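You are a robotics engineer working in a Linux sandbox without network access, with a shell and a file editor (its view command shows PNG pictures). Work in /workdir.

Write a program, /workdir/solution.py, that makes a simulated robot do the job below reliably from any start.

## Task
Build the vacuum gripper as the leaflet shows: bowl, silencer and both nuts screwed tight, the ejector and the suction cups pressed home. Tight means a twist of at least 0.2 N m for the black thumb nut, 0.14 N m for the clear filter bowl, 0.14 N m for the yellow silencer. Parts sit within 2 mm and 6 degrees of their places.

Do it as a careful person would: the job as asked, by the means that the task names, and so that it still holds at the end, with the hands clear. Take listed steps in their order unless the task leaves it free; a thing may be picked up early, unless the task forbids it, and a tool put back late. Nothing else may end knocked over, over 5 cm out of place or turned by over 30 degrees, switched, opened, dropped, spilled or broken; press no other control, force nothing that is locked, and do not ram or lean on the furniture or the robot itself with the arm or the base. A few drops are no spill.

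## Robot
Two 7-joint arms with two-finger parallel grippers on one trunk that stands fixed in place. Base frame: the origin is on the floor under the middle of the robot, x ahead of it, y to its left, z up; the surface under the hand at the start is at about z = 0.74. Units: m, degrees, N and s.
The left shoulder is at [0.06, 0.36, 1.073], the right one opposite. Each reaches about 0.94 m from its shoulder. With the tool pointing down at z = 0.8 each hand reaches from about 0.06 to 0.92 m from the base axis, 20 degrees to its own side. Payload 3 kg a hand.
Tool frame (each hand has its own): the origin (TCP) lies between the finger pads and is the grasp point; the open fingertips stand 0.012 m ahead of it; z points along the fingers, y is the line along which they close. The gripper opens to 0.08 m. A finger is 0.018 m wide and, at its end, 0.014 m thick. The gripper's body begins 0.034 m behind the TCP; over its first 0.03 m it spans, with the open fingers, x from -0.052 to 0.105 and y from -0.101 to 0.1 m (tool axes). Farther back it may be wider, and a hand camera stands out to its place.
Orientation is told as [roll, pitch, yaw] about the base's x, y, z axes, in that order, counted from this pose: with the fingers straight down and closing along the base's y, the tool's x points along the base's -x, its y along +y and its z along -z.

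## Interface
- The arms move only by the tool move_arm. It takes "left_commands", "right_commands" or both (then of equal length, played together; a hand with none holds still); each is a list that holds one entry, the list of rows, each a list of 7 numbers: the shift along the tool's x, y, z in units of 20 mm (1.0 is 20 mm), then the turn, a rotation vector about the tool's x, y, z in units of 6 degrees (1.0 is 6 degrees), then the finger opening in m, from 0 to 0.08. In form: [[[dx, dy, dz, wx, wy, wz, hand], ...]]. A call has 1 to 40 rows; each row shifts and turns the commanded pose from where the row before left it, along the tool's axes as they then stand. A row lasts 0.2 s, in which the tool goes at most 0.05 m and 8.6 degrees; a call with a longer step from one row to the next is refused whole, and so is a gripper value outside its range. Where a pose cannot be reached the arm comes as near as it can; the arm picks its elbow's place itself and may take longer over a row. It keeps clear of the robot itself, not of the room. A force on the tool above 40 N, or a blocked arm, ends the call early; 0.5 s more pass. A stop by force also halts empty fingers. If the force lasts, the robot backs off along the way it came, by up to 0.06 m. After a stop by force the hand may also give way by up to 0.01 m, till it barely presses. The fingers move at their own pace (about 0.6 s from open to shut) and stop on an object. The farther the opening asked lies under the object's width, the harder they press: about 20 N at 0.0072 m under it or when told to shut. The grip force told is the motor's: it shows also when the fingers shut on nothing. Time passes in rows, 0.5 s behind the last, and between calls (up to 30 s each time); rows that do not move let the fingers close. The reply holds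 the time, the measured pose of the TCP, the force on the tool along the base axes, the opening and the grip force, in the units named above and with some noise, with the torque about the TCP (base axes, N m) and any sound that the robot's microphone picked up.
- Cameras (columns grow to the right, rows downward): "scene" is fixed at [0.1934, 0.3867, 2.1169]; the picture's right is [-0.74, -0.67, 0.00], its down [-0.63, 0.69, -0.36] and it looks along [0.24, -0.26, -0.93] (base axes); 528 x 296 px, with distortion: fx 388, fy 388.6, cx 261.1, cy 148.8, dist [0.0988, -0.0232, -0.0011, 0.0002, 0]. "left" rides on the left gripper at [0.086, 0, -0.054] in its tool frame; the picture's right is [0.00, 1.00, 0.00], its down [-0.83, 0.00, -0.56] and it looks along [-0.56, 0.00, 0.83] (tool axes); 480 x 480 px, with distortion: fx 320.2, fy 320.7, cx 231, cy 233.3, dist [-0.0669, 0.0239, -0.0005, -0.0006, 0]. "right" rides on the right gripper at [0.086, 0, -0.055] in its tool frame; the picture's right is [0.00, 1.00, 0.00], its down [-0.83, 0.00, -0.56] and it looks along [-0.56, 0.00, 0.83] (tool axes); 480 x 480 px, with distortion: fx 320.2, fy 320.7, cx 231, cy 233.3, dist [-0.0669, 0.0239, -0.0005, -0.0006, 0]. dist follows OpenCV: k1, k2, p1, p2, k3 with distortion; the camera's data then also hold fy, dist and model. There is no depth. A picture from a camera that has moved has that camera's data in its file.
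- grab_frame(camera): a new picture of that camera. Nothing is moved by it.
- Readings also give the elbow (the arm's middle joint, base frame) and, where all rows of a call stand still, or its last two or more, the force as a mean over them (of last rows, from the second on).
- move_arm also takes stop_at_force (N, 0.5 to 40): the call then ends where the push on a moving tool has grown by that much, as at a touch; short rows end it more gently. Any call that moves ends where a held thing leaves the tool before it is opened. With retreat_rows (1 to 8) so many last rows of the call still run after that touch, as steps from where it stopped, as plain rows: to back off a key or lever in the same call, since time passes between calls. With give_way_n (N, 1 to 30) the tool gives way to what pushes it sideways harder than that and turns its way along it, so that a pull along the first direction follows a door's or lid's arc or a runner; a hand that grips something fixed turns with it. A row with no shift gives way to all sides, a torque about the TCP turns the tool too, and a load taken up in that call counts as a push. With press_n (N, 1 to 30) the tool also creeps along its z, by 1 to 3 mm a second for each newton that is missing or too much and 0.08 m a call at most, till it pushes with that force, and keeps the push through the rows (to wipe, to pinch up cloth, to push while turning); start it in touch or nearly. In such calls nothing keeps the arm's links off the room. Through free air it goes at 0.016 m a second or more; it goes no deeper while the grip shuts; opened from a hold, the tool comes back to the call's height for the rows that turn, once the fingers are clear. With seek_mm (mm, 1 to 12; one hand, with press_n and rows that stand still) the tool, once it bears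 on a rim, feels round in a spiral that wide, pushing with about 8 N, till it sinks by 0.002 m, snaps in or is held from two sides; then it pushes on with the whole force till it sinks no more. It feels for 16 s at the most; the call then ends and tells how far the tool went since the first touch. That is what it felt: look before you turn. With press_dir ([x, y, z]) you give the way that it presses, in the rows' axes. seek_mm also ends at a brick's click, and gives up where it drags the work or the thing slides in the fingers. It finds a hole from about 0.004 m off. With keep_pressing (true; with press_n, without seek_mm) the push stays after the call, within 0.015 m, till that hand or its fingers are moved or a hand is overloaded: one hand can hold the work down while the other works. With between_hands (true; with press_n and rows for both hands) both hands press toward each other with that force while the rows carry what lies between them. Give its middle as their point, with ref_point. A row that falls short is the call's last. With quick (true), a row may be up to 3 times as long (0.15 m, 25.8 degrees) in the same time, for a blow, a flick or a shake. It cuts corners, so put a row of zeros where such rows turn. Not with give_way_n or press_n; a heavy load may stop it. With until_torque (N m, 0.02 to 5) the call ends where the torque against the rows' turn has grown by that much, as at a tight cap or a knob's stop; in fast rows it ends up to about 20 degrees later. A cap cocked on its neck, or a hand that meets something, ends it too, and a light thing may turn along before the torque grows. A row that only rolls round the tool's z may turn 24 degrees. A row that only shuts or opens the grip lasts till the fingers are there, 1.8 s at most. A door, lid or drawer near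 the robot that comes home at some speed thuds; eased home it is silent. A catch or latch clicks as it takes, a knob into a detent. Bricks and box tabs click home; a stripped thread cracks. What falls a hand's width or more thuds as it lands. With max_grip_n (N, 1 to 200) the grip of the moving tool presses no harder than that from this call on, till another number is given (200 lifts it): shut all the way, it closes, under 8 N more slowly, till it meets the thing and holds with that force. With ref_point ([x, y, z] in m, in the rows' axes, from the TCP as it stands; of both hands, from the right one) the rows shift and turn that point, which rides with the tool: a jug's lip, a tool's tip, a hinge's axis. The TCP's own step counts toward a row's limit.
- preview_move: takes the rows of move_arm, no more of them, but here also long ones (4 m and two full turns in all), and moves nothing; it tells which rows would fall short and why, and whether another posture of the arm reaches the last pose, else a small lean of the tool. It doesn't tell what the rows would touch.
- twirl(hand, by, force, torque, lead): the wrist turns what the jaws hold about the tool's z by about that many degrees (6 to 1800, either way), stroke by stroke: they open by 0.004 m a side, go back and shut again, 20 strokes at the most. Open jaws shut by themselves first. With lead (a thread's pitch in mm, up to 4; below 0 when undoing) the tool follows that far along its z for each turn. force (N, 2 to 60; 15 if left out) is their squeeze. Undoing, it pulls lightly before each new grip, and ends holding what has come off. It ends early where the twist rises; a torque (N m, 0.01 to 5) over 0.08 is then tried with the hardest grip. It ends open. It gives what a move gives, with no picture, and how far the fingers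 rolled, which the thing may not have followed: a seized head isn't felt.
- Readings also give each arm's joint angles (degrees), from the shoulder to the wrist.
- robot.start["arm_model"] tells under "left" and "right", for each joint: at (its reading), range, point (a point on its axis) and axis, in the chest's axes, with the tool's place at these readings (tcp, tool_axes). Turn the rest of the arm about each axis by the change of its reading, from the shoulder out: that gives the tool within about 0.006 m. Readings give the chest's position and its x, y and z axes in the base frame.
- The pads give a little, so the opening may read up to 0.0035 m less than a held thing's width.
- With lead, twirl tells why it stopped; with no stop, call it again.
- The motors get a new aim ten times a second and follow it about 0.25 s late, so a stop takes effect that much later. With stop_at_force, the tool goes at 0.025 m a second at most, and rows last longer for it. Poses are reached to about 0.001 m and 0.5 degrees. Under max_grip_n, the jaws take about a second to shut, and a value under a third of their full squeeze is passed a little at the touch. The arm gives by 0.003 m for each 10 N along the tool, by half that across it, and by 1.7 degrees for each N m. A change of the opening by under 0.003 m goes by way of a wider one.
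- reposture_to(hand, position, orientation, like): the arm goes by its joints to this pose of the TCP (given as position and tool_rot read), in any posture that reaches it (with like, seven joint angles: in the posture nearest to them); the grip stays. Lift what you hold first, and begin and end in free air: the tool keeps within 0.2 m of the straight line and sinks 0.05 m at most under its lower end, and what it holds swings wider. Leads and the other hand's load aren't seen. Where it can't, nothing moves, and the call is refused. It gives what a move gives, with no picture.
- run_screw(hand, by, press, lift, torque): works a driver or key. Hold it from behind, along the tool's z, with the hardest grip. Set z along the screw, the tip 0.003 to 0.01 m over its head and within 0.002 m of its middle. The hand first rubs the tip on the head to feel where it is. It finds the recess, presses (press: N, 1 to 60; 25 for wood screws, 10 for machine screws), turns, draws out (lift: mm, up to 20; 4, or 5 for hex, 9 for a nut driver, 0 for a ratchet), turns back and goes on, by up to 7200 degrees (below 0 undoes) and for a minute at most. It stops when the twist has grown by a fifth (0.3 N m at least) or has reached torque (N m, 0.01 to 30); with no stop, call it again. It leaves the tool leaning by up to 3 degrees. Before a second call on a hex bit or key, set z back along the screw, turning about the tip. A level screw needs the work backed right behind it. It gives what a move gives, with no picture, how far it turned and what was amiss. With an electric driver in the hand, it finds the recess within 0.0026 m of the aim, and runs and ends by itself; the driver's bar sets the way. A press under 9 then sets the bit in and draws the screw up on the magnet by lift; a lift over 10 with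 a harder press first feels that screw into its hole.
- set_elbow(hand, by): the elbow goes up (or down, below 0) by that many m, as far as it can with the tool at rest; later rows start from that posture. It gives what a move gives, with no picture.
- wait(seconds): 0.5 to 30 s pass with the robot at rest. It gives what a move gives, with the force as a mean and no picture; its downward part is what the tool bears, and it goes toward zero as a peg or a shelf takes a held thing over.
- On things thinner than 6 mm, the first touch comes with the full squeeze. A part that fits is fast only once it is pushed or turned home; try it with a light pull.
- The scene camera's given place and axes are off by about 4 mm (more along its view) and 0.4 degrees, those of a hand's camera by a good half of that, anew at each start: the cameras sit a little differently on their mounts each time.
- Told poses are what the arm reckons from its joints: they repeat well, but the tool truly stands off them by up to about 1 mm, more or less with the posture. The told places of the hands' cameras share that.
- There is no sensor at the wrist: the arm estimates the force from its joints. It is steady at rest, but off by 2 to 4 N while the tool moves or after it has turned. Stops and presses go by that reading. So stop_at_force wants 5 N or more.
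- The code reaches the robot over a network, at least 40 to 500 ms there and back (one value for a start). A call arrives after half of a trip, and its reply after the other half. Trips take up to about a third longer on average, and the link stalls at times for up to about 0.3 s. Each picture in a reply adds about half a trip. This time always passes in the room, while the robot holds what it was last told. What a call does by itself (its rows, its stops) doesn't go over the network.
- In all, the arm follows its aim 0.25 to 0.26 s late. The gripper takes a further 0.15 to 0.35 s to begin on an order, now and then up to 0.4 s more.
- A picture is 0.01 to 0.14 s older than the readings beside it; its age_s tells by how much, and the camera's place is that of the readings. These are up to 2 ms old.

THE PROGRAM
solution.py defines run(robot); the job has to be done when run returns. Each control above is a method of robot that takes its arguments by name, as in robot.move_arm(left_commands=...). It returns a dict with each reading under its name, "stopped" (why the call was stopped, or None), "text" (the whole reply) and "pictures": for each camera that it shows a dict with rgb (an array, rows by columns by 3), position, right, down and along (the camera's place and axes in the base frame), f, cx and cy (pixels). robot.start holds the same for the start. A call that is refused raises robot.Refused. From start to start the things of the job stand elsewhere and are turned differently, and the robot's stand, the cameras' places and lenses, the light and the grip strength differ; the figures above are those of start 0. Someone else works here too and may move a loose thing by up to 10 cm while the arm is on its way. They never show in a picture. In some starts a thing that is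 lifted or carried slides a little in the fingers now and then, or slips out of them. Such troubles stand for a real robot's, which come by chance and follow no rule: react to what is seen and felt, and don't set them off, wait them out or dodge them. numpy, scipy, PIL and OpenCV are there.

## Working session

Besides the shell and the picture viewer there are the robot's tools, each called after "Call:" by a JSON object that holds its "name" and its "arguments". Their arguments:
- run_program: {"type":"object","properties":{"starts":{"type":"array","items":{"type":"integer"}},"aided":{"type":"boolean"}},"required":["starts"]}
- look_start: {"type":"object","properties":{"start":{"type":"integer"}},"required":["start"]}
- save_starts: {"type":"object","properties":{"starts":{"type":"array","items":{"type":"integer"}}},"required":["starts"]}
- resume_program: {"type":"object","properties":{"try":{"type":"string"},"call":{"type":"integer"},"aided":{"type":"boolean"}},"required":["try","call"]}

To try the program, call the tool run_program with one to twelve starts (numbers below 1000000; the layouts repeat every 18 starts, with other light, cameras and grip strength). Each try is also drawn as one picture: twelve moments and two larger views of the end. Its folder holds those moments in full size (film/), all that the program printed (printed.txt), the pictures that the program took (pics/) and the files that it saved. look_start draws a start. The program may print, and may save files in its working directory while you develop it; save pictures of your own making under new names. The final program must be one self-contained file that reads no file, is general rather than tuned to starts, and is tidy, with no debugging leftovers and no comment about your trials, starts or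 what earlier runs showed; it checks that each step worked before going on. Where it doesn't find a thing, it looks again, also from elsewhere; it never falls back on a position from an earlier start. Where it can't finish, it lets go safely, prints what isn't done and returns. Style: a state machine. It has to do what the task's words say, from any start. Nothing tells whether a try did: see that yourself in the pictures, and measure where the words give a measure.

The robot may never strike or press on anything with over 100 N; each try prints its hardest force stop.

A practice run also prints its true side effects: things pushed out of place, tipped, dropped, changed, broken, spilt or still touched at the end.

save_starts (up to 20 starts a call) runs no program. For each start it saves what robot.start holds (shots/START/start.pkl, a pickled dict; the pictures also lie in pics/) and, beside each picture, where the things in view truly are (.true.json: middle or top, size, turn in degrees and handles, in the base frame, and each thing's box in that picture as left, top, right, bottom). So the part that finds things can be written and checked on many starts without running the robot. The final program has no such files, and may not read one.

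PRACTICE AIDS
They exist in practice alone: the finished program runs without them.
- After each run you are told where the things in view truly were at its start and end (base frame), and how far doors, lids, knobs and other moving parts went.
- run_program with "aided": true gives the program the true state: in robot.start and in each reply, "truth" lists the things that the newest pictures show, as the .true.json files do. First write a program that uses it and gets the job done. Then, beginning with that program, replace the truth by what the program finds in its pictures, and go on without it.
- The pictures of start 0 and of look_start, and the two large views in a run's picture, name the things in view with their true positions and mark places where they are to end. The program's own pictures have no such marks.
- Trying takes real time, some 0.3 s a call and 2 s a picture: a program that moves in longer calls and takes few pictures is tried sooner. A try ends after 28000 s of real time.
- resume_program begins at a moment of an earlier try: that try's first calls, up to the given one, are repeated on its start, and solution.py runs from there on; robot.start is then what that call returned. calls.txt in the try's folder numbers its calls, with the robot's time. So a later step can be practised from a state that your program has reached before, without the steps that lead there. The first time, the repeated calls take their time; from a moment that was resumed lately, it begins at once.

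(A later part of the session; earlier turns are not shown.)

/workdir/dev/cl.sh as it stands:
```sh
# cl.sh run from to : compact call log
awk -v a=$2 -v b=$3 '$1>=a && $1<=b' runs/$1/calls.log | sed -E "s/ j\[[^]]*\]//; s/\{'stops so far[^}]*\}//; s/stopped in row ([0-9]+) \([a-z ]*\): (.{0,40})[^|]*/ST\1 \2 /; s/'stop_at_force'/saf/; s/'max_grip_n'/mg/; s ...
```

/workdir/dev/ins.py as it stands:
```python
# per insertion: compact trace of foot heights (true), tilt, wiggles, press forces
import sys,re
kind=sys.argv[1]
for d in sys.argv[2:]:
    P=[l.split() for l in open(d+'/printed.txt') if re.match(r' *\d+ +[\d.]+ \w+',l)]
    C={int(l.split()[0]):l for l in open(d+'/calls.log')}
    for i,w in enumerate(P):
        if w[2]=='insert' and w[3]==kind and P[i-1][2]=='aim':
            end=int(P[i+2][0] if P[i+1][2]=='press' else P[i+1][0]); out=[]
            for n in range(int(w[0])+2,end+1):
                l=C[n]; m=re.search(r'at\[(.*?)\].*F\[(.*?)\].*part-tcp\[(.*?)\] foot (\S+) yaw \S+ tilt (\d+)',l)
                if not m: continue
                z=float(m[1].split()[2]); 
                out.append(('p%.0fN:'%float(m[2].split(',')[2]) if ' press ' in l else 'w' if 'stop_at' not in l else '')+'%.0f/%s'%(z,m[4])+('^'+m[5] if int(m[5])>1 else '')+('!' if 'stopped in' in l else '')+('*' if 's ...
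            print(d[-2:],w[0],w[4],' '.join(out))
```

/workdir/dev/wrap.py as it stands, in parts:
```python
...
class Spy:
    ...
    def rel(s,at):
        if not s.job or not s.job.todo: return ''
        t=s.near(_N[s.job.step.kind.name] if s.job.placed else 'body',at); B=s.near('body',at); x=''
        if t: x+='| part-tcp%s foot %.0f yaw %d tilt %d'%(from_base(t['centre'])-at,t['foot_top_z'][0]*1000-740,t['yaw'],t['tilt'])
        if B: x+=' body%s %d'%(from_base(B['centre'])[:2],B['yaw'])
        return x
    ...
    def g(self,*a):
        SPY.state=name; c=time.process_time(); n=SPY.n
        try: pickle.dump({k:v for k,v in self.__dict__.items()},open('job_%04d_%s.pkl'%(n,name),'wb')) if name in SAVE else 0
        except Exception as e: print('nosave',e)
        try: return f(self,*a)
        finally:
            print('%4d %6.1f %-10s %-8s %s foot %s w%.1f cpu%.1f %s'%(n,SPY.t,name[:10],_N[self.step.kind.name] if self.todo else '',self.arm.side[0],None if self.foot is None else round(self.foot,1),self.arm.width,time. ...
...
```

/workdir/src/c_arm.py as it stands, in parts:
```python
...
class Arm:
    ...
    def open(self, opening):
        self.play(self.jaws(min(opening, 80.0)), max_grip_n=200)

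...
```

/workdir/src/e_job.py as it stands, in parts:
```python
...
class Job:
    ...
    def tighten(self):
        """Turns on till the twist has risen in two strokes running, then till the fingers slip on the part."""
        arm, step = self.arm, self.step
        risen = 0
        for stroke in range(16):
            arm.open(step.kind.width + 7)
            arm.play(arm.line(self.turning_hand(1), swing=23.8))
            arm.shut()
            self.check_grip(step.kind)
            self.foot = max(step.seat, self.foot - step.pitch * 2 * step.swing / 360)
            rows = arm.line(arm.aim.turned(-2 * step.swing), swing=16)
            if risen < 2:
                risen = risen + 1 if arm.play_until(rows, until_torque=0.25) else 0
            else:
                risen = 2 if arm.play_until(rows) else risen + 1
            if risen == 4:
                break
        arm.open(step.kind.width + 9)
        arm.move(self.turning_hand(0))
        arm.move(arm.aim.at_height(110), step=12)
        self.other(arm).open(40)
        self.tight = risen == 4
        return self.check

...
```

```bash
cd /workdir; f() { sh dev/cl.sh $1 $2 $3 260 | sed -E 's/ body\[/ b[/; s/tighten/ti/; s/until_torque/ut/; s/, /,/g; s/ foot/ f/; s/ tilt /^/'; }; f 025_start84 503 519; echo; f 025_start84 566 572; echo; f 025_start84 629 638
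```

```text
503 1116.0 ti r n1 {mg: 200} at[332.4 -81.1 57.4] rot[-0.2,-0.1,27.3] F[1.0,-1.1,0.3] Tz0.04 w31.0 g0 | [-0.4 0.1 -9.4] f 40 yaw 92^0 b[337. -5.] -94
504 1117.6 ti r n5 at[332.7 -81. 57.5] rot[0.0,0.0,145.8] F[0.8,0.5,-0.9] Tz-0.11 w31.0 g0 | [-0.7 0. -9.5] f 40 yaw 92^0 b[337. -5.] -94
505 1119.8 ti r n1 {mg: 30} at[332.3 -81.4 57.5] rot[0.0,-0.1,145.5] F[0.0,1.5,-0.7] Tz-0.05 w24.1 g26 | [-0.3 0.4 -9.5] f 40 yaw 92^0 b[337. -5.] -94
506 1122.1 ti r n8 {'ut': 0.25} at[332.1 -81.4 57. ] rot[0.0,-0.3,27.2] F[2.1,2.0,1.9] Tz-0.04 w24.1 g25 | [-0.1 0.4 -9. ] f 40 yaw -26^0 b[337. -5.] -94
507 1123.5 ti r n1 {mg: 200} at[332.2 -81.3 57. ] rot[0.1,-0.3,27.3] F[1.3,-0.3,2.0] Tz0.01 w31.0 g0 | [-0.2 0.3 -9. ] f 40 yaw -26^0 b[337. -5.] -94
508 1125.2 ti r n5 at[332.7 -80.4 56.6] rot[-0.1,0.3,146.0] F[1.6,1.4,0.2] Tz-0.17 w31.0 g0 | [-0.7 -0.6 -8.6] f 40 yaw -26^0 b[337. -5.] -94
509 1127.4 ti r n1 {mg: 30} at[331.9 -81.1 57. ] rot[-0.1,0.1,145.5] F[1.4,0.6,0.2] Tz0.05 w24.1 g23 | [ 0.1 0.1 -9. ] f 40 yaw -26^0 b[337. -5.] -94
510 1129.7 ti r n8 {'ut': 0.25} at[332. -80.9 56.8] rot[0.0,-0.3,51.3] F[-2.3,-3.3,12.6] Tz-0.01 w23.8 g25 ST7 the torque grew by the amount asked; the | [ 0. -0.1 -8.8] f 40 yaw -114^0 b[337. -5.] -94
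511 1131.0 ti r n1 {mg: 200} at[331.9 -80.8 56.8] rot[0.0,-0.3,52.0] F[0.7,0.5,0.0] Tz0.01 w31.6 g0 | [ 0.1 0.8 -8.8] f 40 yaw -114^0 b[337. -5.] -94
512 1132.5 ti r n4 at[332.5 -81.1 56.1] rot[0.4,0.0,145.8] F[1.7,0.5,-0.5] Tz0.05 w31.6 g0 | [-0.5 0.1 -8.1] f 40 yaw -114^0 b[337. -5.] -94
513 1134.3 ti r n1 {mg: 30} at[332.6 -81.1 56.4] rot[0.1,0.2,145.5] F[-1.5,-2.9,5.6] Tz0.01 w23.8 g25 | [-0.6 0.1 -8.4] f 40 yaw -114^0 b[337. -5.] -94
514 1137.4 ti r n8 {'ut': 0.25} at[332.3 -80.6 56.2] rot[0.1,-0.1,27.8] F[-1.4,1.3,1.1] Tz-0.02 w24.4 g27 | [-0.3 -0.4 -8.2] f 40 yaw -125^0 b[337. -5.] -94
515 1138.9 ti r n1 {mg: 200} at[332.3 -80.6 56.2] rot[0.1,-0.1,27.8] F[0.6,-0.9,1.4] Tz-0.1 w31.3 g0 | [-1.3 0.6 -8.2] f 40 yaw -125^0 b[337. -5.] -94
516 1140.6 ti r n5 at[332.6 -80.5 56.7] rot[0.4,0.2,146.3] F[0.0,-0.2,-0.1] Tz-0.33 w31.3 g0 | [-1.6 0.5 -8.7] f 40 yaw -125^0 b[337. -5.] -94
517 1142.2 ti r n1 {mg: 30} at[332.5 -81.1 56.7] rot[-0.1,0.1,145.6] F[1.3,1.2,-0.2] Tz-0.16 w24.4 g25 ST1 the held thing left the tool; the comman | [-1.5 1.1 -8.7] f 40 yaw -125^0 b[337. -4.] -94
518 1143.4 recover r n1 {mg: 200} at[332.5 -81.1 56.8] rot[0.0,0.1,145.6] F[-0.5,0.5,-0.1] Tz-0.2 w34.2 g0 | [-1.5 1.1 -8.8] f 40 yaw -125^0 b[337. -4.] -94
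519 1145.5 recover r n7 at[332.2 -81.3 139.8] rot[-0.1,0.0,145.6] F[-0.2,0.9,-1.2] Tz-0.18 w34.2 g0 | [ -1.2 1.3 -91.8] f 40 yaw -125^0 b[337. -4.] -94

566 1234.1 steady r n5 {saf: 8} at[330.9 -80.2 61.6] rot[0.2,0.1,85.4] F[-0.5,0.6,-0.8] Tz-0.22 w33.1 g0 | [ -0.9 1.2 -13.6] f 40 yaw -125^0 b[336. -4.] -95
567 1235.4 steady r n3 {saf: 8} at[330.4 -79.9 56.4] rot[0.2,0.1,85.5] F[0.7,-0.2,0.0] Tz0.12 w33.1 g0 | [-0.4 -0.1 -8.4] f 40 yaw -125^0 b[336. -4.] -95
568 1237.4 steady r n1 {mg: 30} at[330.3 -80.1 56.4] rot[0.2,0.1,85.5] F[1.0,-0.9,1.6] Tz0.04 w24.4 g26 | [-0.3 0.1 -8.4] f 40 yaw -125^0 b[336. -4.] -95
569 1238.6 ti r n1 {mg: 200} at[330.3 -79.9 56.4] rot[0.2,0.1,85.5] F[0.9,-0.1,0.3] Tz-0.03 w31.3 g0 | [-0.3 -0.1 -8.4] f 40 yaw -125^0 b[336. -4.] -95
570 1240.1 ti r n3 at[330.1 -80.1 55.6] rot[0.0,-0.1,144.4] F[0.8,-1.0,-1.7] Tz0.18 w31.3 g0 | [-0.1 1.1 -7.6] f 40 yaw -125^0 b[336. -4.] -95
571 1241.6 ti r n1 {mg: 30} at[330.2 -80.1 56.2] rot[-0.1,0.0,144.3] F[0.8,-0.6,-1.0] Tz-0.01 w24.4 g22 ST1 the held thing left the tool; the comman | [-0.2 0.1 -8.2] f 40 yaw -125^0 b[336. -4.] -95
572 1243.0 recover r n1 {mg: 200} at[330.2 -80. 56.2] rot[-0.1,0.0,144.3] F[0.9,-1.9,-0.8] Tz-0.03 w34.2 g0 | [-0.2 1. -8.2] f 40 yaw -125^0 b[336. -4.] -95

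629 1350.5 ti r n1 {mg: 30} at[328.7 -78.3 56.7] rot[-0.1,0.1,143.5] F[0.3,-0.9,0.2] Tz-0.05 w24.4 g25 | [ 0.3 0.3 -8.7] f 40 yaw -126^0 b[336. -3.] -95
630 1351.5 ti r n8 {'ut': 0.25} at[329.2 -79.2 56.6] rot[-0.1,0.1,140.0] F[1.0,0.9,0.2] Tz-0.13 w23.8 g23 ST2 the torque grew by the amount asked; the | [-0.2 1.2 -8.6] f 40 yaw -119^0 b[336. -3.] -95
631 1352.8 ti r n1 {mg: 200} at[328.9 -79. 56.7] rot[-0.1,0.1,140.4] F[-1.0,0.6,-0.2] Tz0.28 w31.9 g0 | [ 0.1 1. -8.7] f 40 yaw -119^0 b[336. -2.] -95
632 1353.6 ti r n1 at[328.6 -78. 56.6] rot[-0.1,0.1,144.1] F[-0.6,0.7,-0.6] Tz0.16 w31.9 g0 | [ 0.4 0. -8.6] f 40 yaw -119^0 b[336. -2.] -95
633 1355.8 ti r n1 {mg: 30} at[328.4 -78.3 56.6] rot[0.0,0.1,144.0] F[0.2,0.7,-0.4] Tz0.16 w24.1 g25 | [-0.4 0.3 -8.6] f 40 yaw -119^0 b[336. -3.] -95
634 1358.1 ti r n8 at[328.5 -78.2 56.4] rot[0.1,-0.2,26.1] F[-0.1,4.8,1.3] Tz0.31 w24.4 g26 | [-0.5 -0.8 -8.4] f 40 yaw -128^0 b[335. -3.] -96
635 1359.3 ti r n1 {mg: 200} at[328.5 -78.2 56.5] rot[0.1,-0.1,26.1] F[0.6,1.7,2.0] Tz0.23 w31.3 g0 | [-0.5 0.2 -8.5] f 40 yaw -128^0 b[335. -2.] -96
636 1361.1 ti r n5 at[328.3 -78.8 56.6] rot[0.1,-0.1,144.3] F[0.7,1.1,-0.1] Tz0.08 w31.3 g0 | [-1.3 0.8 -8.6] f 40 yaw -128^0 b[335. -2.] -96
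637 1362.7 ti r n1 {mg: 30} at[328.2 -78.7 56.5] rot[0.1,-0.1,144.1] F[0.0,3.2,0.5] Tz0.0 w24.4 g22 ST1 the held thing left the tool; the comman | [-0.2 0.7 -8.5] f 40 yaw -128^0 b[335. -2.] -96
638 1363.9 recover r n1 {mg: 200} at[328.2 -78.6 56.5] rot[0.1,-0.1,144.1] F[0.3,0.9,-0.2] Tz0.02 w34.2 g0 | [-1.2 0.6 -8.5] f 40 yaw -128^0 b[335. -2.] -96
```

```bash
cd /workdir; cat > dev/c2.sh <<'EOF'
sh dev/cl.sh $1 $2 $3 260 | sed -E 's/ body\[/ b[/; s/tighten/ti/; s/until_torque/ut/; s/, /,/g; s/ foot/ f/; s/ tilt /^/; s/\{saf: 8\}/S/; s/\{mg: ([0-9]+)\}/g\1/; s/changed by as much//; s/^([0-9]+) [0-9.]+/\1/; s/\[ /[/g; s/ \]/]/g; s/\. / /g; s/\.\]/]/g; s/ Tz[-0-9.]+//'
EOF
sh dev/c2.sh 025_start93 380 392; echo; sh dev/c2.sh 025_start82 368 378; echo;  sh dev/c2.sh 025_start87 345 360
```

```text
380 steady r n2 at[364.1 -58 86.8] rot[-0.1,0.1,85.7] F[-0.8,-1.3,1.1] w33.3 g0 | [-0.1 0 -32.8] f 46 yaw -154^0 b[371 18] -95
381 steady r n6 S at[364.7 -57.6 66.7] rot[-0.1,0.1,85.6] F[0.0,1.1,0.2] w33.3 g0 | [-0.7 -0.4 -12.7] f 46 yaw -154^0 b[371 18] -95
382 steady r n3 S at[364.8 -57.6 61.7] rot[-0.1,0.1,85.6] F[-0.9,-0.8,-0.4] w33.3 g0 | [-0.8 -0.4 -7.7] f 46 yaw -154^0 b[371 18] -95
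383 steady r n1 g30 at[364.6 -57.4 61.8] rot[-0.1,0.0,85.7] F[-0.3,-0.7,0.4] w24.4 g21 | [0.4 -0.6 -7.8] f 46 yaw -154^0 b[371 18] -95
384 run_down r n34 g200 at[364.2 -57.9 61.2] rot[0.1,-0.2,26.4] F[0.8,1.9,1.1] w24.4 g14 | [0.8 -0.1 -8.2] f 45 yaw -150^0 b[371 18] -95
385 run_down r n36 g200 at[364.2 -57.9 60] rot[0.1,0.2,26.4] F[2.2,2.2,-1.9] w24.4 g14 | [0.8 -0.1 -8] f 44 yaw -129^0 b[371 18] -95
386 run_down r n36 g200 at[365 -58.2 59.4] rot[0.1,-0.2,26.4] F[2.3,1.6,-2.3] w24.4 g16 | [0 0.2 -8.4] f 43 yaw -126^0 b[371 18] -95
387 run_down r n36 g200 at[364.7 -57.7 58.2] rot[0.0,-0.1,26.6] F[0.4,0.0,0.0] w24.4 g15 | [0.3 -0.3 -8.2] f 42 yaw -120^0 b[371 18] -95
388 run_down r n36 g200 at[364.5 -57.8 57.4] rot[0.1,0.1,26.6] F[0.0,-0.1,0.3] w23.8 g12 | [0.5 -0.2 -8.4] f 41 yaw -108^0 b[371 18] -95
389 run_down r n12 g200 at[364.6 -57.9 57.3] rot[0.1,0.1,144.9] F[-1.2,-1.8,0.3] w23.8 g15 ST7 passed its limit a | [-0.6 -0.1 -8.3] f 41 yaw -109^0 b[371 18] -95
390 recover r n1 g200 at[364.6 -57.8 57.2] rot[0.1,0.1,144.9] F[-2.1,-1.5,-0.7] w33.9 g0 | [-0.6 0.8 -8.2] f 41 yaw -109^0 b[371 18] -95
391 recover r n7 at[364.6 -58.3 140.4] rot[0.1,0.1,144.9] F[-1.0,-1.0,-0.2] w33.9 g0 | [-0.6 1.3 -91.4] f 41 yaw -109^0 b[370 18] -95
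392 recover l n1 g200 at[377.9 97.3 56.7] rot[-0.2,-29.8,-94.3] F[-0.8,0.5,0.6] w33.9 g0 | [-0.9 -3.3 -8.7] f 40 yaw 71^0 b[370 18] -95

369 aim l n3 at[431.5 143.1 81.7] rot[0.1,0.2,-80.0] F[-0.6,-2.7,-0.8] w23.8 g29 | [0.5 -1.1 -8.7] f 65 yaw -96^0 b[426 68] 85
370 aim l n4 S at[431.4 143 70.1] rot[0.1,0.2,-80.0] F[0.4,3.1,1.6] w23.8 g29 | [-0.4 -1 -8.1] f 54 yaw -96^0 b[426 68] 85
371 insert l n10 S at[431.2 143.2 62] rot[0.0,0.2,-80.0] F[-0.7,-2.6,1.3] w23.8 g29 ST9  | [-0.2 -1.2 -8] f 46 yaw -96^0 b[425 67] 86
372 insert l n11 at[431.9 143 62.3] rot[0.1,0.1,-80.0] F[-1.2,-0.1,5.5] w23.8 g29 | [0.1 -1 -8.3] f 46 yaw -96^0 b[426 66] 85
373 insert l n3 S at[431.8 143 62.3] rot[0.0,0.1,-80.1] F[0.6,1.5,1.1] w23.8 g29 ST3  | [0.2 -1 -8.3] f 46 yaw -96^0 b[426 66] 85
374 insert l n11 at[432.5 142.1 62.2] rot[0.2,-0.1,-79.9] F[0.6,-1.6,5.0] w23.8 g29 | [0.5 -1.1 -8.2] f 46 yaw -95^0 b[426 65] 85
375 insert l n3 S at[432.4 142.2 62.2] rot[0.3,-0.1,-79.9] F[1.0,-1.7,-1.1] w23.8 g29 ST3  | [0.6 -1.2 -8.2] f 46 yaw -95^0 b[426 66] 85
376 insert l n11 at[433 142.6 62] rot[0.2,0.2,-79.8] F[3.5,0.1,4.7] w23.8 g29 | [0 -0.6 -8] f 46 yaw -95^0 b[427 66] 85
377 insert l n3 S at[432.3 142.6 62.1] rot[0.2,0.2,-79.8] F[-0.7,-0.8,0.6] w23.8 g29 ST3  | [0.7 -0.6 -8.1] f 46 yaw -95^0 b[427 66] 85
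378 recover l n18 at[680 31.2 39.8] rot[0.1,0.0,-75.2] F[-1.1,1.2,1.5] w23.8 g29 | [0 -0.2 -8.8] f 21 yaw -91^9 b[426 77] 84

345 fetch l n5 S at[677.4 468.6 19.9] rot[0.1,0.0,-30.3] F[0.1,-0.9,0.8] w40.7 g0 | [0.6 -0.6 -11.9] f 0 yaw 47^0 b[519 89] -96
346 fetch l n3 S at[677.6 468.6 15.5] rot[0.1,0.0,-30.3] F[-0.2,0.1,0.6] w40.7 g0 | [0.4 -0.6 -7.5] f 0 yaw 47^0 b[519 89] -96
347 fetch l n1 g30 at[677.6 468.6 15.5] rot[0.1,0.0,-30.3] F[-0.2,0.1,0.6] w23.8 g29 | [0.4 -0.6 -7.5] f 0 yaw 46^0 b[519 89] -96
348 aim l n24 at[510.1 13.2 105.8] rot[0.3,0.2,-51.0] F[0.6,0.3,-0.2] w23.8 g28 | [-0.1 -0.2 -10.8] f 87 yaw 24^0 b[519 89] -96
350 aim l n3 at[510.7 13.5 81.4] rot[0.3,0.2,-51.1] F[-0.7,0.5,1.0] w23.8 g28 | [0.3 -0.5 -10.4] f 62 yaw 24^0 b[519 89] -96
351 aim l n4 S at[510.4 13.3 70.2] rot[0.3,0.2,-51.0] F[0.3,-1.0,-0.7] w23.8 g28 | [0.6 -0.3 -11.2] f 51 yaw 24^0 b[519 89] -96
352 insert l n10 S at[510.1 13.6 64.7] rot[0.2,0.2,-51.0] F[0.2,0.4,-0.3] w23.8 g28 ST5  | [-0.1 -0.6 -10.7] f 46 yaw 24^0 b[518 89] -96
353 insert l n11 at[511.2 13 64.6] rot[0.1,0.1,-51.3] F[0.7,0.5,4.3] w23.8 g28 | [0.8 0 -10.6] f 46 yaw 24^0 b[519 89] -96
354 insert l n4 S at[511.2 13 64.6] rot[0.1,0.1,-51.3] F[0.1,-0.2,0.3] w23.8 g28 ST4  | [-0.2 0 -10.6] f 46 yaw 24^0 b[519 89] -96
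355 insert l n11 at[511.4 12.5 64.6] rot[0.2,-0.2,-51.2] F[2.5,-0.3,4.6] w23.8 g28 | [0.6 -0.5 -10.6] f 46 yaw 24^0 b[519 88] -95
356 insert l n4 S at[511.4 12.5 64.6] rot[0.2,-0.2,-51.3] F[0.4,-0.1,0.5] w23.8 g28 ST4  | [0.6 -0.5 -10.6] f 46 yaw 24^0 b[519 88] -95
357 insert l n11 at[511.7 13.6 64.8] rot[0.2,0.0,-51.0] F[0.9,-0.1,1.8] w23.8 g28 | [0.3 0.4 -10.8] f 46 yaw 24^0 b[518 89] -95
358 insert l n4 S at[511.6 13.6 64.8] rot[0.2,-0.1,-51.1] F[0.2,-0.1,0.3] w23.8 g28 ST4  | [0.4 0.4 -10.8] f 46 yaw 24^0 b[518 89] -95
359 recover l n22 at[677.6 468.8 40.9] rot[0.6,-0.1,-30.0] F[0.2,1.2,-1.6] w23.8 g28 | [0.4 -0.8 -10.9] f 20 yaw 45^9 b[518 79] -96
360 recover l n5 S at[677.9 468.6 22.4] rot[0.6,-0.1,-29.9] F[-0.8,1.3,1.4] w23.8 g29 | [1.1 -0.6 -11.4] f 2 yaw 45^9 b[518 79] -96
```

```bash
cd /workdir; grep -n " bar\|wiggle" runs/025_start92/printed.txt | sed -n 5,40p | cut -c1-150 | sed 's/part-tcp//; s/  */ /g'; sh dev/c2.sh 025_start92 243 260 | sed -E 's/ w[0-9.]+ g[0-9]+//'
```

```text
53: 227 510.2 check bar l foot 30.1 w13.1 cpu0.2 
54: spot bar L0.93 z-0.1 err [-0.3 -0.2] 0
55: 235 524.8 fetch bar l foot 30.1 w19.5 cpu0.2 | [-29.1 -18.9 -1.1] foot 0 yaw 123 tilt 0 body[434. 100.] 87
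57: 243 534.1 aim bar l foot 56 w19.5 cpu0.1 | [-35. 1.2 -0.7] foot 53 yaw 87 tilt 0 body[434. 100.] 87
58: wiggle 1.0 at foot 53.0 | [-35. 1.3 -1.2] foot 53 yaw 87 tilt 0 body[434. 100.] 87
59: wiggle 1.0 at foot 48.9 | [-33.4 1.5 3.9] foot 45 yaw 87 tilt 8 body[434. 100.] 87
60: wiggle 1.0 at foot 45.8 | [-31.9 0.9 8. ] foot 39 yaw 87 tilt 13 body[434. 100.] 87
61: wiggle 2.0 at foot 45.1 | [-32.2 1.8 8.7] foot 38 yaw 87 tilt 14 body[434. 100.] 87
62: wiggle 3.0 at foot 44.1 | [-31.5 1.7 9.7] foot 36 yaw 87 tilt 16 body[434. 100.] 87
63: 247 559.3 insert bar l foot 42.2 w19.5 cpu0.1 | [-30.7 1.9 11.6] foot 32 yaw 87 tilt 19 body[434. 100.] 87
64:Setback in insert: the cross bar does not go on
65: 258 576.9 recover bar l foot 42.2 w45.4 cpu0.1 | [ -30.8 -19.9 -126.8] foot 0 yaw 122 tilt 0 body[434. 100.] 87
66: 267 626.0 survey bar l foot 42.2 w79.4 cpu4.2 | [ 132.1 6.1 -316.9] foot 0 yaw 122 tilt 0 body[434. 100.] 87
67: spot bar L0.00 z-0.2 err [ 65.8 -21.5] 0
68: 292 635.7 fetch bar l foot 42.2 w36.2 cpu0.1 | [-94.4 2.1 -71.4] foot 0 yaw 121 tilt 0 body[434. 100.] 87
69:Setback in fetch: the cross bar is not where it was
70: 295 641.3 recover bar l foot 42.2 w46.1 cpu0.0 | [ -94.5 2.1 -126.2] foot 0 yaw 121 tilt 0 body[434. 100.] 87
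71: 299 691.6 survey bar l foot 42.2 w80.0 cpu4.6 | [ 66.6 27.5 -317. ] foot 0 yaw 121 tilt 0 body[434. 100.] 87
72: spot bar L0.93 z-0.1 err [-0.6 0.1] 0
73: 325 710.4 fetch bar l foot 42.2 w19.5 cpu0.2 | [-28.7 -17.5 -1.9] foot 0 yaw 121 tilt 0 body[434. 100.] 87
75: 333 719.6 aim bar l foot 56 w19.5 cpu0.1 | [-34.3 1.8 -1.6] foot 56 yaw 87 tilt 0 body[434. 100.] 87
76: 337 724.4 insert bar l foot 29.8 w19.5 cpu0.0 | [-33.8 1.3 -1.8] foot 30 yaw 87 tilt 0 body[434. 99.] 87
77: 338 728.7 release bar l foot 29.8 w28.5 cpu0.0 | [-33.9 1.3 -61.7] foot 30 yaw 87 tilt 0 body[434. 99.] 87
79: 341 740.2 check bar l foot 30.2 w9.0 cpu0.2 
80: spot bar L0.92 z-0.1 err [0. 0.6] 0
81: 347 756.0 fetch bar l foot 30.2 w19.2 cpu0.2 | [-35.7 -6. -3. ] foot 0 yaw -82 tilt 0 body[434. 99.] 87
83: 355 764.5 aim bar l foot 56 w19.2 cpu0.1 | [-35.8 1.8 -2.4] foot 56 yaw -93 tilt 0 body[434. 99.] 87
84: wiggle 1.0 at foot 51.8 | [-35.4 1.8 -1.7] foot 50 yaw -93 tilt 2 body[434. 99.] 87
85: 359 773.9 insert bar l foot 29.7 w19.2 cpu0.0 | [-35.7 1.7 -1.6] foot 28 yaw -93 tilt 2 body[435. 99.] 86
86: 362 778.0 release bar l foot 29.7 w29.1 cpu0.0 | [-36. 1.5 -61.7] foot 30 yaw -93 tilt 0 body[435. 99.] 86
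93: wiggle 1.0 at foot 52.8 | [ 0.3 -0.5 -7.5] foot 53 yaw -116 tilt 0 body[435. 99.] 86
107: wiggle 1.0 at foot 51.1 | [ 0.4 -1.2 -6.9] foot 51 yaw -120 tilt 0 body[436. 99.] 86
121: wiggle 1.0 at foot 53.9 | [ 0.4 1.7 -2.9] foot 54 yaw -52 tilt 2 body[436. 97.] 85
131: wiggle 1.0 at foot 56.7 | [ 1.2 1.7 -2. ] foot 57 yaw -28 tilt 1 body[436. 98.] 85
132: wiggle 2.0 at foot 56.5 | [ 1.7 2. -1.8] foot 57 yaw -28 tilt 1 body[436. 98.] 85
142: wiggle 1.0 at foot 55.8 | [-0.1 0.1 -3.8] foot 57 yaw 58 tilt 0 body[433. 96.] 85
243 fetch l n1 g30 at[534.1 465.9 14.1] rot[0.4,0.2,32.2] F[-1.2,0.5,-0.1] | [-29.1 -18.9 -1.1] f 0 yaw 123^0 b[434 100] 87
244 aim l n25 at[461.8 23.5 102.8] rot[0.2,0.2,-3.2] F[0.0,-0.5,-2.3] | [-34.8 1.5 -0.8] f 89 yaw 87^0 b[434 100] 87
246 aim l n3 at[461.6 23.5 78.2] rot[0.2,0.2,-3.2] F[-0.1,-0.7,-2.9] | [-34.6 1.5 -0.2] f 64 yaw 87^0 b[434 100] 87
247 aim l n4 S at[462 22.8 67.7] rot[0.2,0.2,-3.2] F[-0.3,0.1,-0.5] | [-35 1.2 -0.7] f 53 yaw 87^0 b[434 100] 87
248 insert l n20 S at[462 22.7 67.2] rot[0.2,0.3,-3.2] F[0.2,-0.1,0.0] ST2  | [-35 1.3 -1.2] f 53 yaw 87^0 b[434 100] 87
249 insert l n11 at[462 23.6 67] rot[0.1,0.3,-3.0] F[2.0,0.0,2.0] | [-35 1.4 -1] f 53 yaw 87^0 b[434 100] 87
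250 insert l n17 S at[462.4 23.5 63.1] rot[0.1,0.5,-3.0] F[0.3,1.0,-0.3] ST6  | [-33.4 1.5 3.9] f 45 yaw 87^8 b[434 100] 87
251 insert l n11 at[462.2 23.8 63.1] rot[0.2,0.4,-3.0] F[2.4,-0.5,2.7] | [-33.2 1.2 3.9] f 45 yaw 87^7 b[434 100] 87
252 insert l n15 S at[461.9 24.1 60] rot[0.3,0.3,-3.0] F[0.1,-0.6,-0.4] ST6  | [-31.9 0.9 8] f 39 yaw 87^13 b[434 100] 87
253 insert l n11 at[461.1 23.8 59.8] rot[0.2,0.2,-3.1] F[1.0,0.7,1.1] | [-32.1 1.2 7.2] f 39 yaw 87^13 b[434 100] 87
254 insert l n13 S at[461.2 24.2 59.3] rot[0.2,0.4,-3.2] F[-0.8,-0.7,-0.4] ST4  | [-32.2 1.8 8.7] f 38 yaw 87^14 b[434 100] 87
255 insert l n11 at[461.5 23.5 59.1] rot[0.2,0.6,-3.2] F[0.2,-1.2,2.9] | [-32.5 1.5 7.9] f 37 yaw 87^14 b[434 100] 87
256 insert l n12 S at[461.5 23.3 58.3] rot[0.2,0.7,-3.3] F[0.2,0.5,-0.5] ST4  | [-31.5 1.7 9.7] f 36 yaw 87^16 b[434 100] 87
257 insert l n11 at[461.8 24.3 57.9] rot[0.1,0.5,-3.0] F[1.3,2.4,1.3] | [-31.8 1.7 9.1] f 35 yaw 87^16 b[434 100] 87
258 insert l n12 S at[461.7 24.1 56.4] rot[0.1,0.4,-3.0] F[0.0,0.3,0.4] ST6  | [-30.7 1.9 11.6] f 32 yaw 87^19 b[434 100] 87
259 recover l n23 at[532.8 466.2 41.9] rot[0.3,0.1,32.4] F[-2.0,-1.5,1.3] | [-25.8 -16.2 11.1] f 18 yaw 122^18 b[434 100] 87
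260 recover l n5 S at[533 467.1 23.7] rot[0.3,0.0,32.4] F[0.6,0.3,0.9] | [-26 -17.1 11.3] f 0 yaw 122^18 b[434 100] 87
```

```bash
cd /workdir; sh dev/c2.sh 025_start93 511 526; python dev/ins.py cup runs/025* | sed -E 's/ p[-0-9]+N:[0-9]+\/[0-9]+(\^[0-9]+)? / /g; s/ p[-0-9]+N:[0-9]+\/[0-9]+(\^[0-9]+)? / /g' | cut -c1-160 | grep -v "^.. ... . p[0-9]*N:[0-9/^]*\* p[-0-9]*N:[0-9/^]*$"; sh dev/c2.sh 025_start90 251 259
```

```text
511 fetch r n3 S at[487.3 28 18.2] rot[0.2,-0.1,120.2] F[0.5,0.8,-0.3] w43.8 g0 | [2.7 -1 -6.2] f 0 yaw 99^0 b[371 21] -96
512 fetch r n1 g30 at[487.4 28 18] rot[0.1,-0.1,120.2] F[-0.1,-0.1,-0.2] w26.1 g21 | [1.6 -2 -4] f 2 yaw 100^0 b[371 21] -96
513 aim r n24 at[318.8 102.8 111.7] rot[0.1,0.3,9.6] F[2.9,1.9,-2.7] w26.1 g21 | [-2.8 0.2 -4.7] f 95 yaw -10^0 b[371 21] -96
515 aim r n2 at[319 103.2 90.2] rot[0.1,0.3,9.7] F[3.0,1.7,-3.9] w26.1 g21 | [-3 -0.2 -4.2] f 74 yaw -10^0 b[371 21] -96
516 aim r n4 S at[319.2 103.2 79.8] rot[0.2,0.2,9.6] F[-0.6,-0.1,1.4] w26.1 g21 | [-3.2 -0.2 -4.8] f 63 yaw -10^0 b[371 21] -96
517 insert r n11 S at[318.9 103 73.3] rot[0.1,0.3,9.6] F[0.8,-0.6,0.0] w26.1 g21 ST6  | [-2.9 0 -4.3] f 57 yaw -10^0 b[371 21] -96
518 insert r n11 at[319.3 103.3 73.1] rot[0.2,0.1,10.0] F[0.5,0.2,1.7] w25.8 g21 | [-3.3 -0.3 -4.1] f 57 yaw -10^0 b[371 21] -96
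519 insert r n7 S at[319.3 103 73.1] rot[0.2,0.2,10.0] F[0.5,-0.3,1.2] w25.8 g21 ST3  | [-3.3 0 -4.1] f 57 yaw -10^0 b[371 21] -96
520 insert r n11 at[319.7 103.1 73] rot[0.2,0.3,10.0] F[2.3,0.0,2.7] w25.8 g20 | [-2.7 -0.1 -4] f 57 yaw -10^0 b[371 21] -96
521 insert r n7 S at[319.4 102.9 73] rot[0.1,0.3,10.0] F[-1.0,-0.7,1.9] w25.8 g21 ST3  | [-3.4 0.1 -4] f 57 yaw -10^0 b[371 21] -96
522 insert r n11 at[320.2 103.7 72.9] rot[0.1,0.2,10.0] F[2.2,1.2,3.6] w25.8 g21 | [-3.2 0.3 -3.9] f 57 yaw -10^1 b[370 22] -96
523 insert r n7 S at[319.3 103.5 73] rot[0.0,0.3,10.0] F[-0.2,-0.6,0.8] w25.8 g22 ST4  | [-2.3 -0.5 -4] f 57 yaw -10^1 b[370 22] -96
524 recover r n23 at[487.3 27.8 41.5] rot[0.0,-0.3,120.0] F[-3.8,-1.7,3.6] w25.8 g21 | [1.7 -1.8 -3.5] f 25 yaw 100^1 b[370 22] -96
525 recover r n5 S at[486.4 28.1 22.5] rot[0.0,-0.2,120.0] F[-0.5,0.4,0.7] w25.8 g21 | [1.6 -2.1 -4.5] f 6 yaw 100^1 b[370 22] -96
526 recover r n5 S at[486.7 28.1 16.3] rot[0.0,-0.2,120.0] F[-0.5,-0.1,3.3] w25.8 g21 | [1.3 -2.1 -4.3] f 0 yaw 100^1 b[370 22] -96
82 491 r p21N:62/47 p-0N:62/47
82 518 r p19N:63/47 p0N:63/47
82 546 l w69/53^2 62/47* p24N:62/47 p3N:62/47
82 575 r p16N:63/47 p2N:63/47
83 437 r p14N:62/47 p0N:62/47
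83 466 r w69/53 63/47!* p11N:63/47 p-0N:63/47
83 498 r p15N:62/46^2 p-0N:62/47
83 527 r w72/57 72/57! w70/55 62/47!* p13N:62/47 p-0N:62/47
84 727 l w68/53^2 62/47!* p4N:62/47
84 754 r p15N:62/47 p-0N:62/47
84 782 l w71/55 63/47!* p19N:63/47 p-1N:63/47
84 812 r p22N:61/47 p-2N:61/47
85 456 l w68/53 62/47* p21N:62/47 p0N:62/47
85 485 r w69/53 63/47!* p14N:63/47 p4N:63/47
85 516 r w69/54 63/47* p21N:63/47 p0N:63/47
85 545 l p20N:63/47 p2N:63/47
86 452 l w68/51^3 63/46^2* p23N:61/46 p0N:62/47
86 481 r p14N:62/46 p1N:62/46
86 511 r w69/53^3 62/46^2* p1N:62/47^2
86 539 r w69/55^3 60/46^2!* p19N:60/47 p0N:60/47
87 465 r p14N:61/47 p-0N:61/47
87 494 r p13N:62/47 p-0N:62/47
87 523 r w70/54^3 62/47^2!* p18N:62/46^2 p1N:62/47^2
87 553 r p16N:62/47 p0N:62/47
89 461 l p18N:64/47 p0N:64/47
89 489 r p17N:63/47 p2N:63/47
89 518 r p19N:64/47 p-1N:64/47
89 546 r w72/55 72/55! w70/53 64/47!* p16N:64/47 p2N:64/47
90 449 r w71/54 64/47!* p16N:64/47 p1N:63/47
90 479 r w71/54 63/47* p19N:63/47 p0N:63/47
90 509 l p20N:63/47 p1N:63/47
90 536 r w70/53 63/47!* p17N:63/47 p2N:63/47
91 456 l w69/53^2 62/47!* p10N:62/47
91 483 l p21N:62/47 p-1N:62/47
91 510 r p24N:62/46^2 p-1N:62/47^2
91 537 l p23N:63/47 p2N:63/47
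92 519 r w68/52^2 62/47* p20N:62/47 p1N:62/47
92 549 r w71/56 71/57! w70/55^2 61/47* p23N:61/47 p-0N:61/47
92 580 r w73/57 73/56! w71/55 71/54! w69/53 63/47!* p15N:63/47 p1N:63/47
92 615 r p14N:63/47 p0N:63/47
93 516 r w73/57 73/57! w73/57 73/57! w73/57 73/57!
93 571 r w72/53 66/47!* p17N:66/47 p1N:66/47
93 601 l p22N:61/47 p-0N:61/47
93 628 r w69/52^2 62/47!* p23N:62/47 p0N:62/47
93 657 r w69/55^2 61/47* p-1N:60/47
251 fetch l n5 at[402.3 145.2 190] rot[0.0,0.1,-1.9] F[-0.2,0.3,-1.5] w9.0 g0 | [0.7 -0.2 -147] f 30 yaw -92^0 b[401 69] -92
252 fetch repo l n0 {'hand': 'left','position': [0.37,0.440024,1.07],'orientation': [0,0,0],'like': [np.float64(-14.459390793953494),-45,0,155,0,70,np.float64(-14.459390793953494)]} at[369.9 440.6 329.5] rot[0.2,0.1,-0.2] F[0.1,0.1,-0.5]
253 fetch l n18 at[683.4 408.6 86.1] rot[0.1,0.0,-85.2] F[-1.5,4.0,1.4] w36.3 g0 | [-2.4 96.4 -73.1] f 0 yaw -175^0 b[401 69] -92
255 fetch l n3 at[690.7 409.2 52.2] rot[0.1,0.0,-84.2] F[-2.2,2.9,2.4] w36.3 g0 | [-9.7 95.8 -39.2] f 0 yaw -175^0 b[401 69] -92
256 fetch l n8 S at[690.6 408.7 21.3] rot[0.1,0.0,-84.2] F[1.9,0.1,3.1] w36.3 g0 | [-9.6 96.3 -8.3] f 0 yaw -175^0 b[401 69] -92
257 fetch l n3 S at[690.6 408.8 16] rot[0.1,0.0,-84.2] F[-1.3,1.2,-1.2] w36.3 g0 | [-9.6 96.2 -3] f 0 yaw -175^0 b[401 69] -92
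258 fetch l n1 g30 at[690.5 408.8 15.9] rot[0.1,0.0,-84.2] F[-1.2,1.2,-1.4] w0.4 g0 | [-9.5 96.2 -2.9] f 0 yaw -175^0 b[401 69] -92
259 recover l n1 g200 at[690.5 408.8 15.9] rot[0.1,0.0,-84.2] F[-1.4,1.1,-1.3] w10.1 g0 | [-9.5 96.2 -2.9] f 0 yaw -175^0 b[401 69] -92
```

```bash
cd /workdir; cat > dev/lk.py <<'EOF'
import sys,re,collections,numpy as np
D=collections.defaultdict(list)
for d in sys.argv[1:]:
    L=[l for l in open(d+'/printed.txt') if l.strip()]
    for i,l in enumerate(L):
        m=re.match(r' +spot (\w+) L([\d.]+) z(\S+) err \[(.*?)\] (\d+)',l)
        if m:
            nx=next(x for x in L[i+1:] if re.match(r' *\d+ +[\d.]+ \w+',x)).split()
            D[m[1]].append((float(m[2]),np.linalg.norm(np.array(m[4].split(),float)),d[-2:]+':'+nx[0]+nx[4]+('^' if int(m[5])>10 else '')))
for k,v in D.items():
    good=sorted(x for x in v if x[1]<5); bad=sorted((x for x in v if x[1]>=5),reverse=True)
    print(k,len(v),'low',[(a,n) for a,b,n in good[:4]],'bad',[(a,round(b),n) for a,b,n in bad[:4]],'err med %.1f p90 %.1f'%tuple(np.percentile([x[1] for x in good],[50,90])),'worst',[(round(float(b),1),n) for a,b,n in sorted(good,key=lambda x:-x[1])[:5]])
EOF
python dev/lk.py runs/02[1345]*
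```

```text
body 1022 low [(0.37, '71:144r'), (0.52, '87:219r'), (0.53, '70:139r'), (0.53, '82:195l')] bad [] err med 0.6 p90 1.2 worst [(2.4, '76:161l'), (2.2, '58:720l'), (2.0, '76:82l'), (1.9, '76:171l'), (1.9, '61:480l')]
element 42 low [(0.53, '66:118r'), (0.63, '75:53r'), (0.67, '66:105r^'), (0.69, '67:105r^')] bad [] err med 0.6 p90 1.1 worst [(1.8, '69:93r^'), (1.7, '85:52r'), (1.5, '76:53l'), (1.2, '68:52l'), (1.1, '71:53l')]
bowl 45 low [(0.83, '70:73r'), (0.9, '91:75r'), (0.9, '84:75r'), (0.9, '69:174r^')] bad [(0.0, 99, '67:180l^'), (0.0, 76, '75:72r')] err med 0.6 p90 1.0 worst [(2.0, '85:73l'), (1.5, '90:74r'), (1.3, '76:74l'), (1.2, '70:73r'), (1.0, '92:75r')]
ejector 44 low [(0.84, '82:149r'), (0.88, '73:97l'), (0.89, '61:145l'), (0.89, '92:139l')] bad [] err med 0.7 p90 1.2 worst [(1.8, '66:309r^'), (1.8, '67:311l^'), (1.5, '77:97r'), (1.2, '68:250r^'), (1.2, '85:141r')]
silencer 41 low [(0.84, '67:399r^'), (0.84, '87:167r'), (0.88, '77:127r'), (0.89, '67:399r^')] bad [(0.0, 75, '81:125r'), (0.0, 71, '69:318r')] err med 0.6 p90 1.0 worst [(1.7, '67:399r^'), (1.5, '69:396r'), (1.4, '90:168r'), (1.1, '66:355r'), (1.0, '77:127r')]
bar 72 low [(0.91, '75:179l'), (0.91, '70:170r'), (0.91, '74:150l'), (0.91, '68:401l')] bad [(0.46, 61, '90:250l'), (0.0, 80, '85:237l'), (0.0, 69, '92:292l'), (0.0, 51, '72:151l')] err med 0.6 p90 1.1 worst [(2.1, '76:177l'), (1.3, '85:271l'), (1.2, '67:459l'), (1.2, '89:249l'), (1.2, '68:401l')]
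nut 70 low [(0.59, '67:519l'), (0.62, '67:519l'), (0.75, '92:438l'), (0.75, '74:256l')] bad [(0.75, 10, '67:502l'), (0.69, 10, '67:502l')] err med 0.8 p90 1.9 worst [(3.9, '67:519l'), (3.5, '67:502l'), (2.2, '84:285l'), (2.1, '74:232l'), (2.1, '84:470l')]
cup 163 low [(0.68, '61:825r'), (0.7, '59:473r'), (0.7, '61:654l'), (0.7, '61:703l')] bad [] err med 0.7 p90 1.4 worst [(2.1, '68:629r^'), (2.1, '66:780l^'), (2.0, '69:869r^'), (1.8, '76:297l'), (1.8, '68:629r^')]
```

```bash
cd /workdir; for r in runs/0*; do [ -f $r/calls.log ] && grep -H "held thing left" $r/calls.log | grep -v " drop \| tighten " | awk '{print $1}' | sed 's/runs\///; s/\/calls.log:/ /' ; done | while read r n; do echo "== $r"; sh dev/c2.sh $r $((n-1)) $((n+1)) | sed -E 's/ F\[[^]]*\]//; s/the held thing left the tool; the comman//' | cut -c1-170; done 2>&1 | head -70
```

```text
== 021_start59
256 fetch l n1 g30 at[585.6 321.3 14.7] rot[-0.2,0.2,-141.1] w19.6 g28 | [26.4 20.7 -1.7] f 0 yaw -51^0 b[499 71] -93
257 aim l n19 at[513.3 129.9 139.6] rot[-0.2,0.1,-165.6] w0.0 g25 {'heard': 'thud'} ST12  | [-10.3 17.1 -96.6] f 30 yaw 87^0 b[499 71] -93
258 recover l n1 g200 at[514.2 132.7 139.6] rot[-0.6,0.3,-165.4] w9.9 g0 | [-11.2 14.3 -96.6] f 30 yaw 87^0 b[499 71] -93
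== 021_start59
292 fetch l n1 g30 at[622 294.3 15.1] rot[0.0,0.1,14.9] w19.6 g28 | [-34 -9.3 -2.1] f 0 yaw -75^0 b[499 71] -93
293 aim l n34 at[566.8 191.8 139.3] rot[0.2,0.1,-52.9] w0.0 g15 {'heard': 'thud'} ST14  | [-63.8 -44.8 -96.3] f 30 yaw 87^0 b[499 71] -93
294 recover l n1 g200 at[567.2 192.8 139.3] rot[0.2,0.2,-52.8] w9.9 g0 | [-64.2 -45.8 -96.3] f 30 yaw 87^0 b[499 71] -93
== 022_start62
108 fetch l n4 at[776.7 491.9 139.3] rot[0.0,0.1,-40.5] w17.9 g0 | [-41.7 -337.9 -113.3] f 0 yaw 78^0 b[735 154] 78
109 fetch l n14 g200 at[776.7 491.9 139.7] rot[0.1,0.0,-40.5] w0.0 g34 ST1  | [-41.7 -337.9 -113.7] f 0 yaw 78^0 b[735 154] 78
== 023_start66
581 take_again r n3 S at[279.8 56.4 63.4] rot[-0.1,0.3,17.5] w39.6 g0 | [1.2 0.6 -3.4] f 48 yaw -147^0 b[342 -17] -88
582 take_again r n1 g30 at[279.8 56.3 63.5] rot[-0.1,0.3,17.5] w25.6 g20 ST1  | [1.2 0.7 -3.5] f 48 yaw -147^0 b[342 -17] -88
583 recover r n1 g200 at[279.9 56.4 63.5] rot[-0.1,0.3,17.5] w35.6 g0 | [1.1 0.6 -3.5] f 48 yaw -147^0 b[342 -17] -88
== 023_start69
957 take_again r n3 S at[587.6 20 63] rot[0.2,0.0,108.2] w39.5 g0 | [-0.6 0 -3] f 48 yaw 123^0 b[525 93] -87
958 take_again r n1 g30 at[587.7 20.1 63.1] rot[0.2,0.0,108.2] w25.8 g26 ST1  | [0.3 -0.1 -3.1] f 48 yaw 123^0 b[525 93] -87
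959 recover r n1 g200 at[587.7 20 63.1] rot[0.2,0.0,108.2] w35.7 g0 | [0.3 0 -3.1] f 48 yaw 123^0 b[525 93] -87
== 024_start72
215 fetch l n1 g30 at[681 406.1 15] rot[0.2,0.0,-85.7] w19.4 g29 | [-2 36.9 -2] f 0 yaw -176^0 b[398 69] -90
216 aim l n25 at[625 333.3 141.7] rot[0.5,-0.1,-102.2] w0.0 g17 ST8  | [53 110.7 -128.7] f 0 yaw -176^0 b[398 69] -90
217 recover l n1 g200 at[625.7 336.1 141] rot[0.4,-0.1,-102.0] w10.0 g0 | [52.3 107.9 -128] f 0 yaw -176^0 b[398 69] -90
== 024_start74
180 fetch l n1 g30 at[711.6 392.4 15.3] rot[0.0,-0.2,8.5] w19.4 g29 | [-34.6 -4.4 -2.3] f 0 yaw -82^0 b[418 108] 89
181 aim l n20 at[453.9 184.1 122.1] rot[-0.1,-0.1,-1.4] w0.0 g27 {'heard': 'thud'} ST18  | [2.1 37.9 -109.1] f 0 yaw -89^0 b[418 108] 89
182 recover l n1 g200 at[453.4 183.9 122.7] rot[-0.1,-0.1,-1.4] w10.1 g0 | [2.6 38.1 -109.7] f 0 yaw -89^0 b[418 108] 89
== 024_start74
410 fetch r n1 g30 at[630.7 -208.7 18.1] rot[0.1,-23.9,-175.3] w28.6 g27 | [-8.7 -1.3 -6.1] f -12 yaw -72^69 b[417 107] 87
411 stand_up r n37 at[608.9 -204.2 139.7] rot[0.1,-8.2,103.3] w0.0 g3 ST16  | [6.1 54.2 -127.7] f -12 yaw -46^69 b[417 107] 87
412 recover r n1 g200 at[609.2 -205.9 139.1] rot[0.1,-8.3,103.2] w10.1 g0 | [5.8 55.9 -127.1] f -12 yaw -46^69 b[417 107] 87
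== 024_start78
198 fetch l n1 g30 at[479.6 445.8 15] rot[0.0,0.0,-29.6] w24.2 g33 | [0.4 0.2 -7] f 0 yaw 178^0 b[338 40] 84
199 aim l n26 at[402.2 192.2 140.7] rot[0.0,0.3,-88.0] w0.0 g23 {'heard': 'thud'} ST15  | [44.8 138.8 -132.7] f 0 yaw 118^0 b[338 40] 84
200 recover l n1 g200 at[403.4 194.9 140.3] rot[-0.1,0.2,-87.8] w9.9 g0 | [43.6 136.1 -132.3] f 0 yaw 118^0 b[338 40] 84
== 025_start88
66 insert r n19 S at[340.8 68.5 55.9] rot[-0.1,0.1,100.8] w11.2 g26 ST19  | [1.2 -2.5 -19.9] f 12 yaw 139^1 b[340 41] -94
67 release r n1 at[341.4 67.3 55] rot[0.1,0.0,100.7] w0.0 g21 ST1  | [3.6 -38.3 -19] f 12 yaw 133^0 b[344 5] -92
68 recover r n1 g200 at[341.3 67.2 55] rot[0.1,0.0,100.7] w10.0 g0 | [3.7 -38.2 -19] f 12 yaw 133^0 b[344 5] -92
```

```bash
cd /workdir; sh dev/c2.sh 024_start74 337 346 | cut -c1-170; grep -h "fetch . n1 {'max_grip_n': 30}\|fetch move . n1 {'max_grip_n': 30}" runs/02[1-5]*/calls.log | python -c "
import sys,re,numpy as np
R=[]
for l in sys.stdin:
    m=re.search(r'at\[(.*?)\].*rot\[(.*?)\].* w([\d.]+) g(\d+).*part-tcp\[(.*?)\] foot (\S+) yaw \S+ tilt (\d+)',l)
    if m and 25<float(m[3])<30 and float(m[1].split()[2])<20 and int(m[7])<30: R.append((float(m[1].split()[2]),float(m[3]),int(m[6]),int(m[7])))
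R=np.array(R); print(len(R)); print('z',np.percentile(R[:,0],[0,10,50,90,100])); print('w',np.percentile(R[:,1],[0,10,50,90,100])); print('foot',np.bincount(np.int32(R[:,2]+1))); print('tilt',np.bincount(np.int32(R[:,3])))
"
```

```text
337 fetch repo r n0 {'hand': 'right','position': [0.37,-0.35997599999999996,1.07],'orientation': [0,0,0],'like': [np.float64(0.0),-45,0,155,0,70,np.float64(0.0)]} at[369.
338 fetch r n19 at[718.8 -207.5 84.8] rot[-0.1,0.1,59.9] F[0.0,0.7,-0.6] w44.4 g0 | [1.2 -0.5 -72.8] f 0 yaw -73^0 b[417 107] 87
340 fetch r n3 at[720.2 -207.8 47.5] rot[-0.1,0.1,59.9] F[0.6,-1.2,0.2] w44.4 g0 | [-87.2 -1.2 -32.5] f -9 yaw -70^65 b[417 107] 87
341 fetch r n7 S at[719.7 -208 20.9] rot[-0.1,0.1,59.9] F[0.5,-0.8,1.1] w44.4 g0 | [78.3 45 -8.9] f 0 yaw 96^0 b[417 107] 87
342 fetch r n3 S at[719.7 -207.9 16.4] rot[-0.1,0.1,59.9] F[-1.6,1.6,-0.2] w44.4 g0 | [78.3 44.9 -4.4] f 0 yaw 96^0 b[417 107] 87
343 fetch r n1 g30 at[719.7 -207.9 16.4] rot[-0.1,0.1,59.9] F[-1.6,1.7,0.0] w0.0 g16 | [78.3 44.9 -4.4] f 0 yaw 96^0 b[417 107] 87
344 recover r n1 g200 at[719.7 -208 16.4] rot[-0.1,0.1,59.9] F[-1.7,1.7,-0.3] w10.1 g0 | [78.3 45 -4.4] f 0 yaw 96^0 b[417 107] 87
345 recover r n11 at[719.8 -208.2 139.9] rot[-0.1,0.1,59.9] F[-1.5,1.1,-0.2] w10.1 g0 | [78.2 45.2 -127.9] f 0 yaw 96^0 b[417 107] 87
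346 recover l n1 g200 at[370.1 439.7 329.9] rot[0.0,-0.1,-0.2] F[-0.9,3.6,0.4] w22.8 g0 | [-15.1 -405.7 -269.9] f 48 yaw -45^0 b[417 107] 87
152
z [14.1  15.4  16.5  17.39 19.  ]
w [25.1 25.4 25.6 25.8 28.9]Traceback (most recent call last):
  File "<string>", line 7, in <module>
    R=np.array(R); print(len(R)); print('z',np.percentile(R[:,0],[0,10,50,90,100])); print('w',np.percentile(R[:,1],[0,10,50,90,100])); print('foot',np.bincount(np.int32(R[:,2]+1))); print('tilt',np.bincount(np.int32(R[:,3])))
                                                                                                                                                     ~~~~~~~~~~~^^^^^^^^^^^^^^^^^^^^
ValueError: 'list' argument must have no negative elements
```

```bash
cd /workdir; cat dev/moved.py; python dev/moved.py runs/01[5-9]* runs/02[01]* 2>&1 | cut -c1-160 | tail -30
```

```text
# things that changed place without being the held part
import sys,glob,pickle,numpy as np
for d in sys.argv[1:]:
    known=[]; out=[]
    for f in sorted(glob.glob(d+'/v*.pkl')):
        D=pickle.load(open(f,'rb')); n=int(f.split('/')[-1][1:5])
        for t in D['truth']:
            c=np.array(t['centre'])
            if t['foot_top_z'][0]>0.7495 or 'leaf' in t['name']: continue
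            if not any(u['name']==t['name'] and np.linalg.norm(c-u['centre'])<(.02 if 'body' in t['name'] else .008) for u in known):
                if n>28 and not('body' in t['name'] and 'calib' in f): out.append('%d%s %s(%d,%d)^%d'%(n,f.split('_',2)[-1][:3],t['name'].split()[-1],*c[:2]*1000,t['tilt']))
                known.append(t)
    if out: print(d[-3:].lstrip('t'),'moved:',' | '.join(out))
54 moved: 363sur cup(494,-184)^69
55 moved: 108sur bowl(408,-3)^0 | 605fet cup(530,-102)^69
56 moved: 83fet bowl(365,-138)^0
57 moved: 82fet bowl(298,-105)^0 | 873che cup(438,-44)^168
59 moved: 263sur bar(588,284)^0 | 299sur bar(559,252)^0
```

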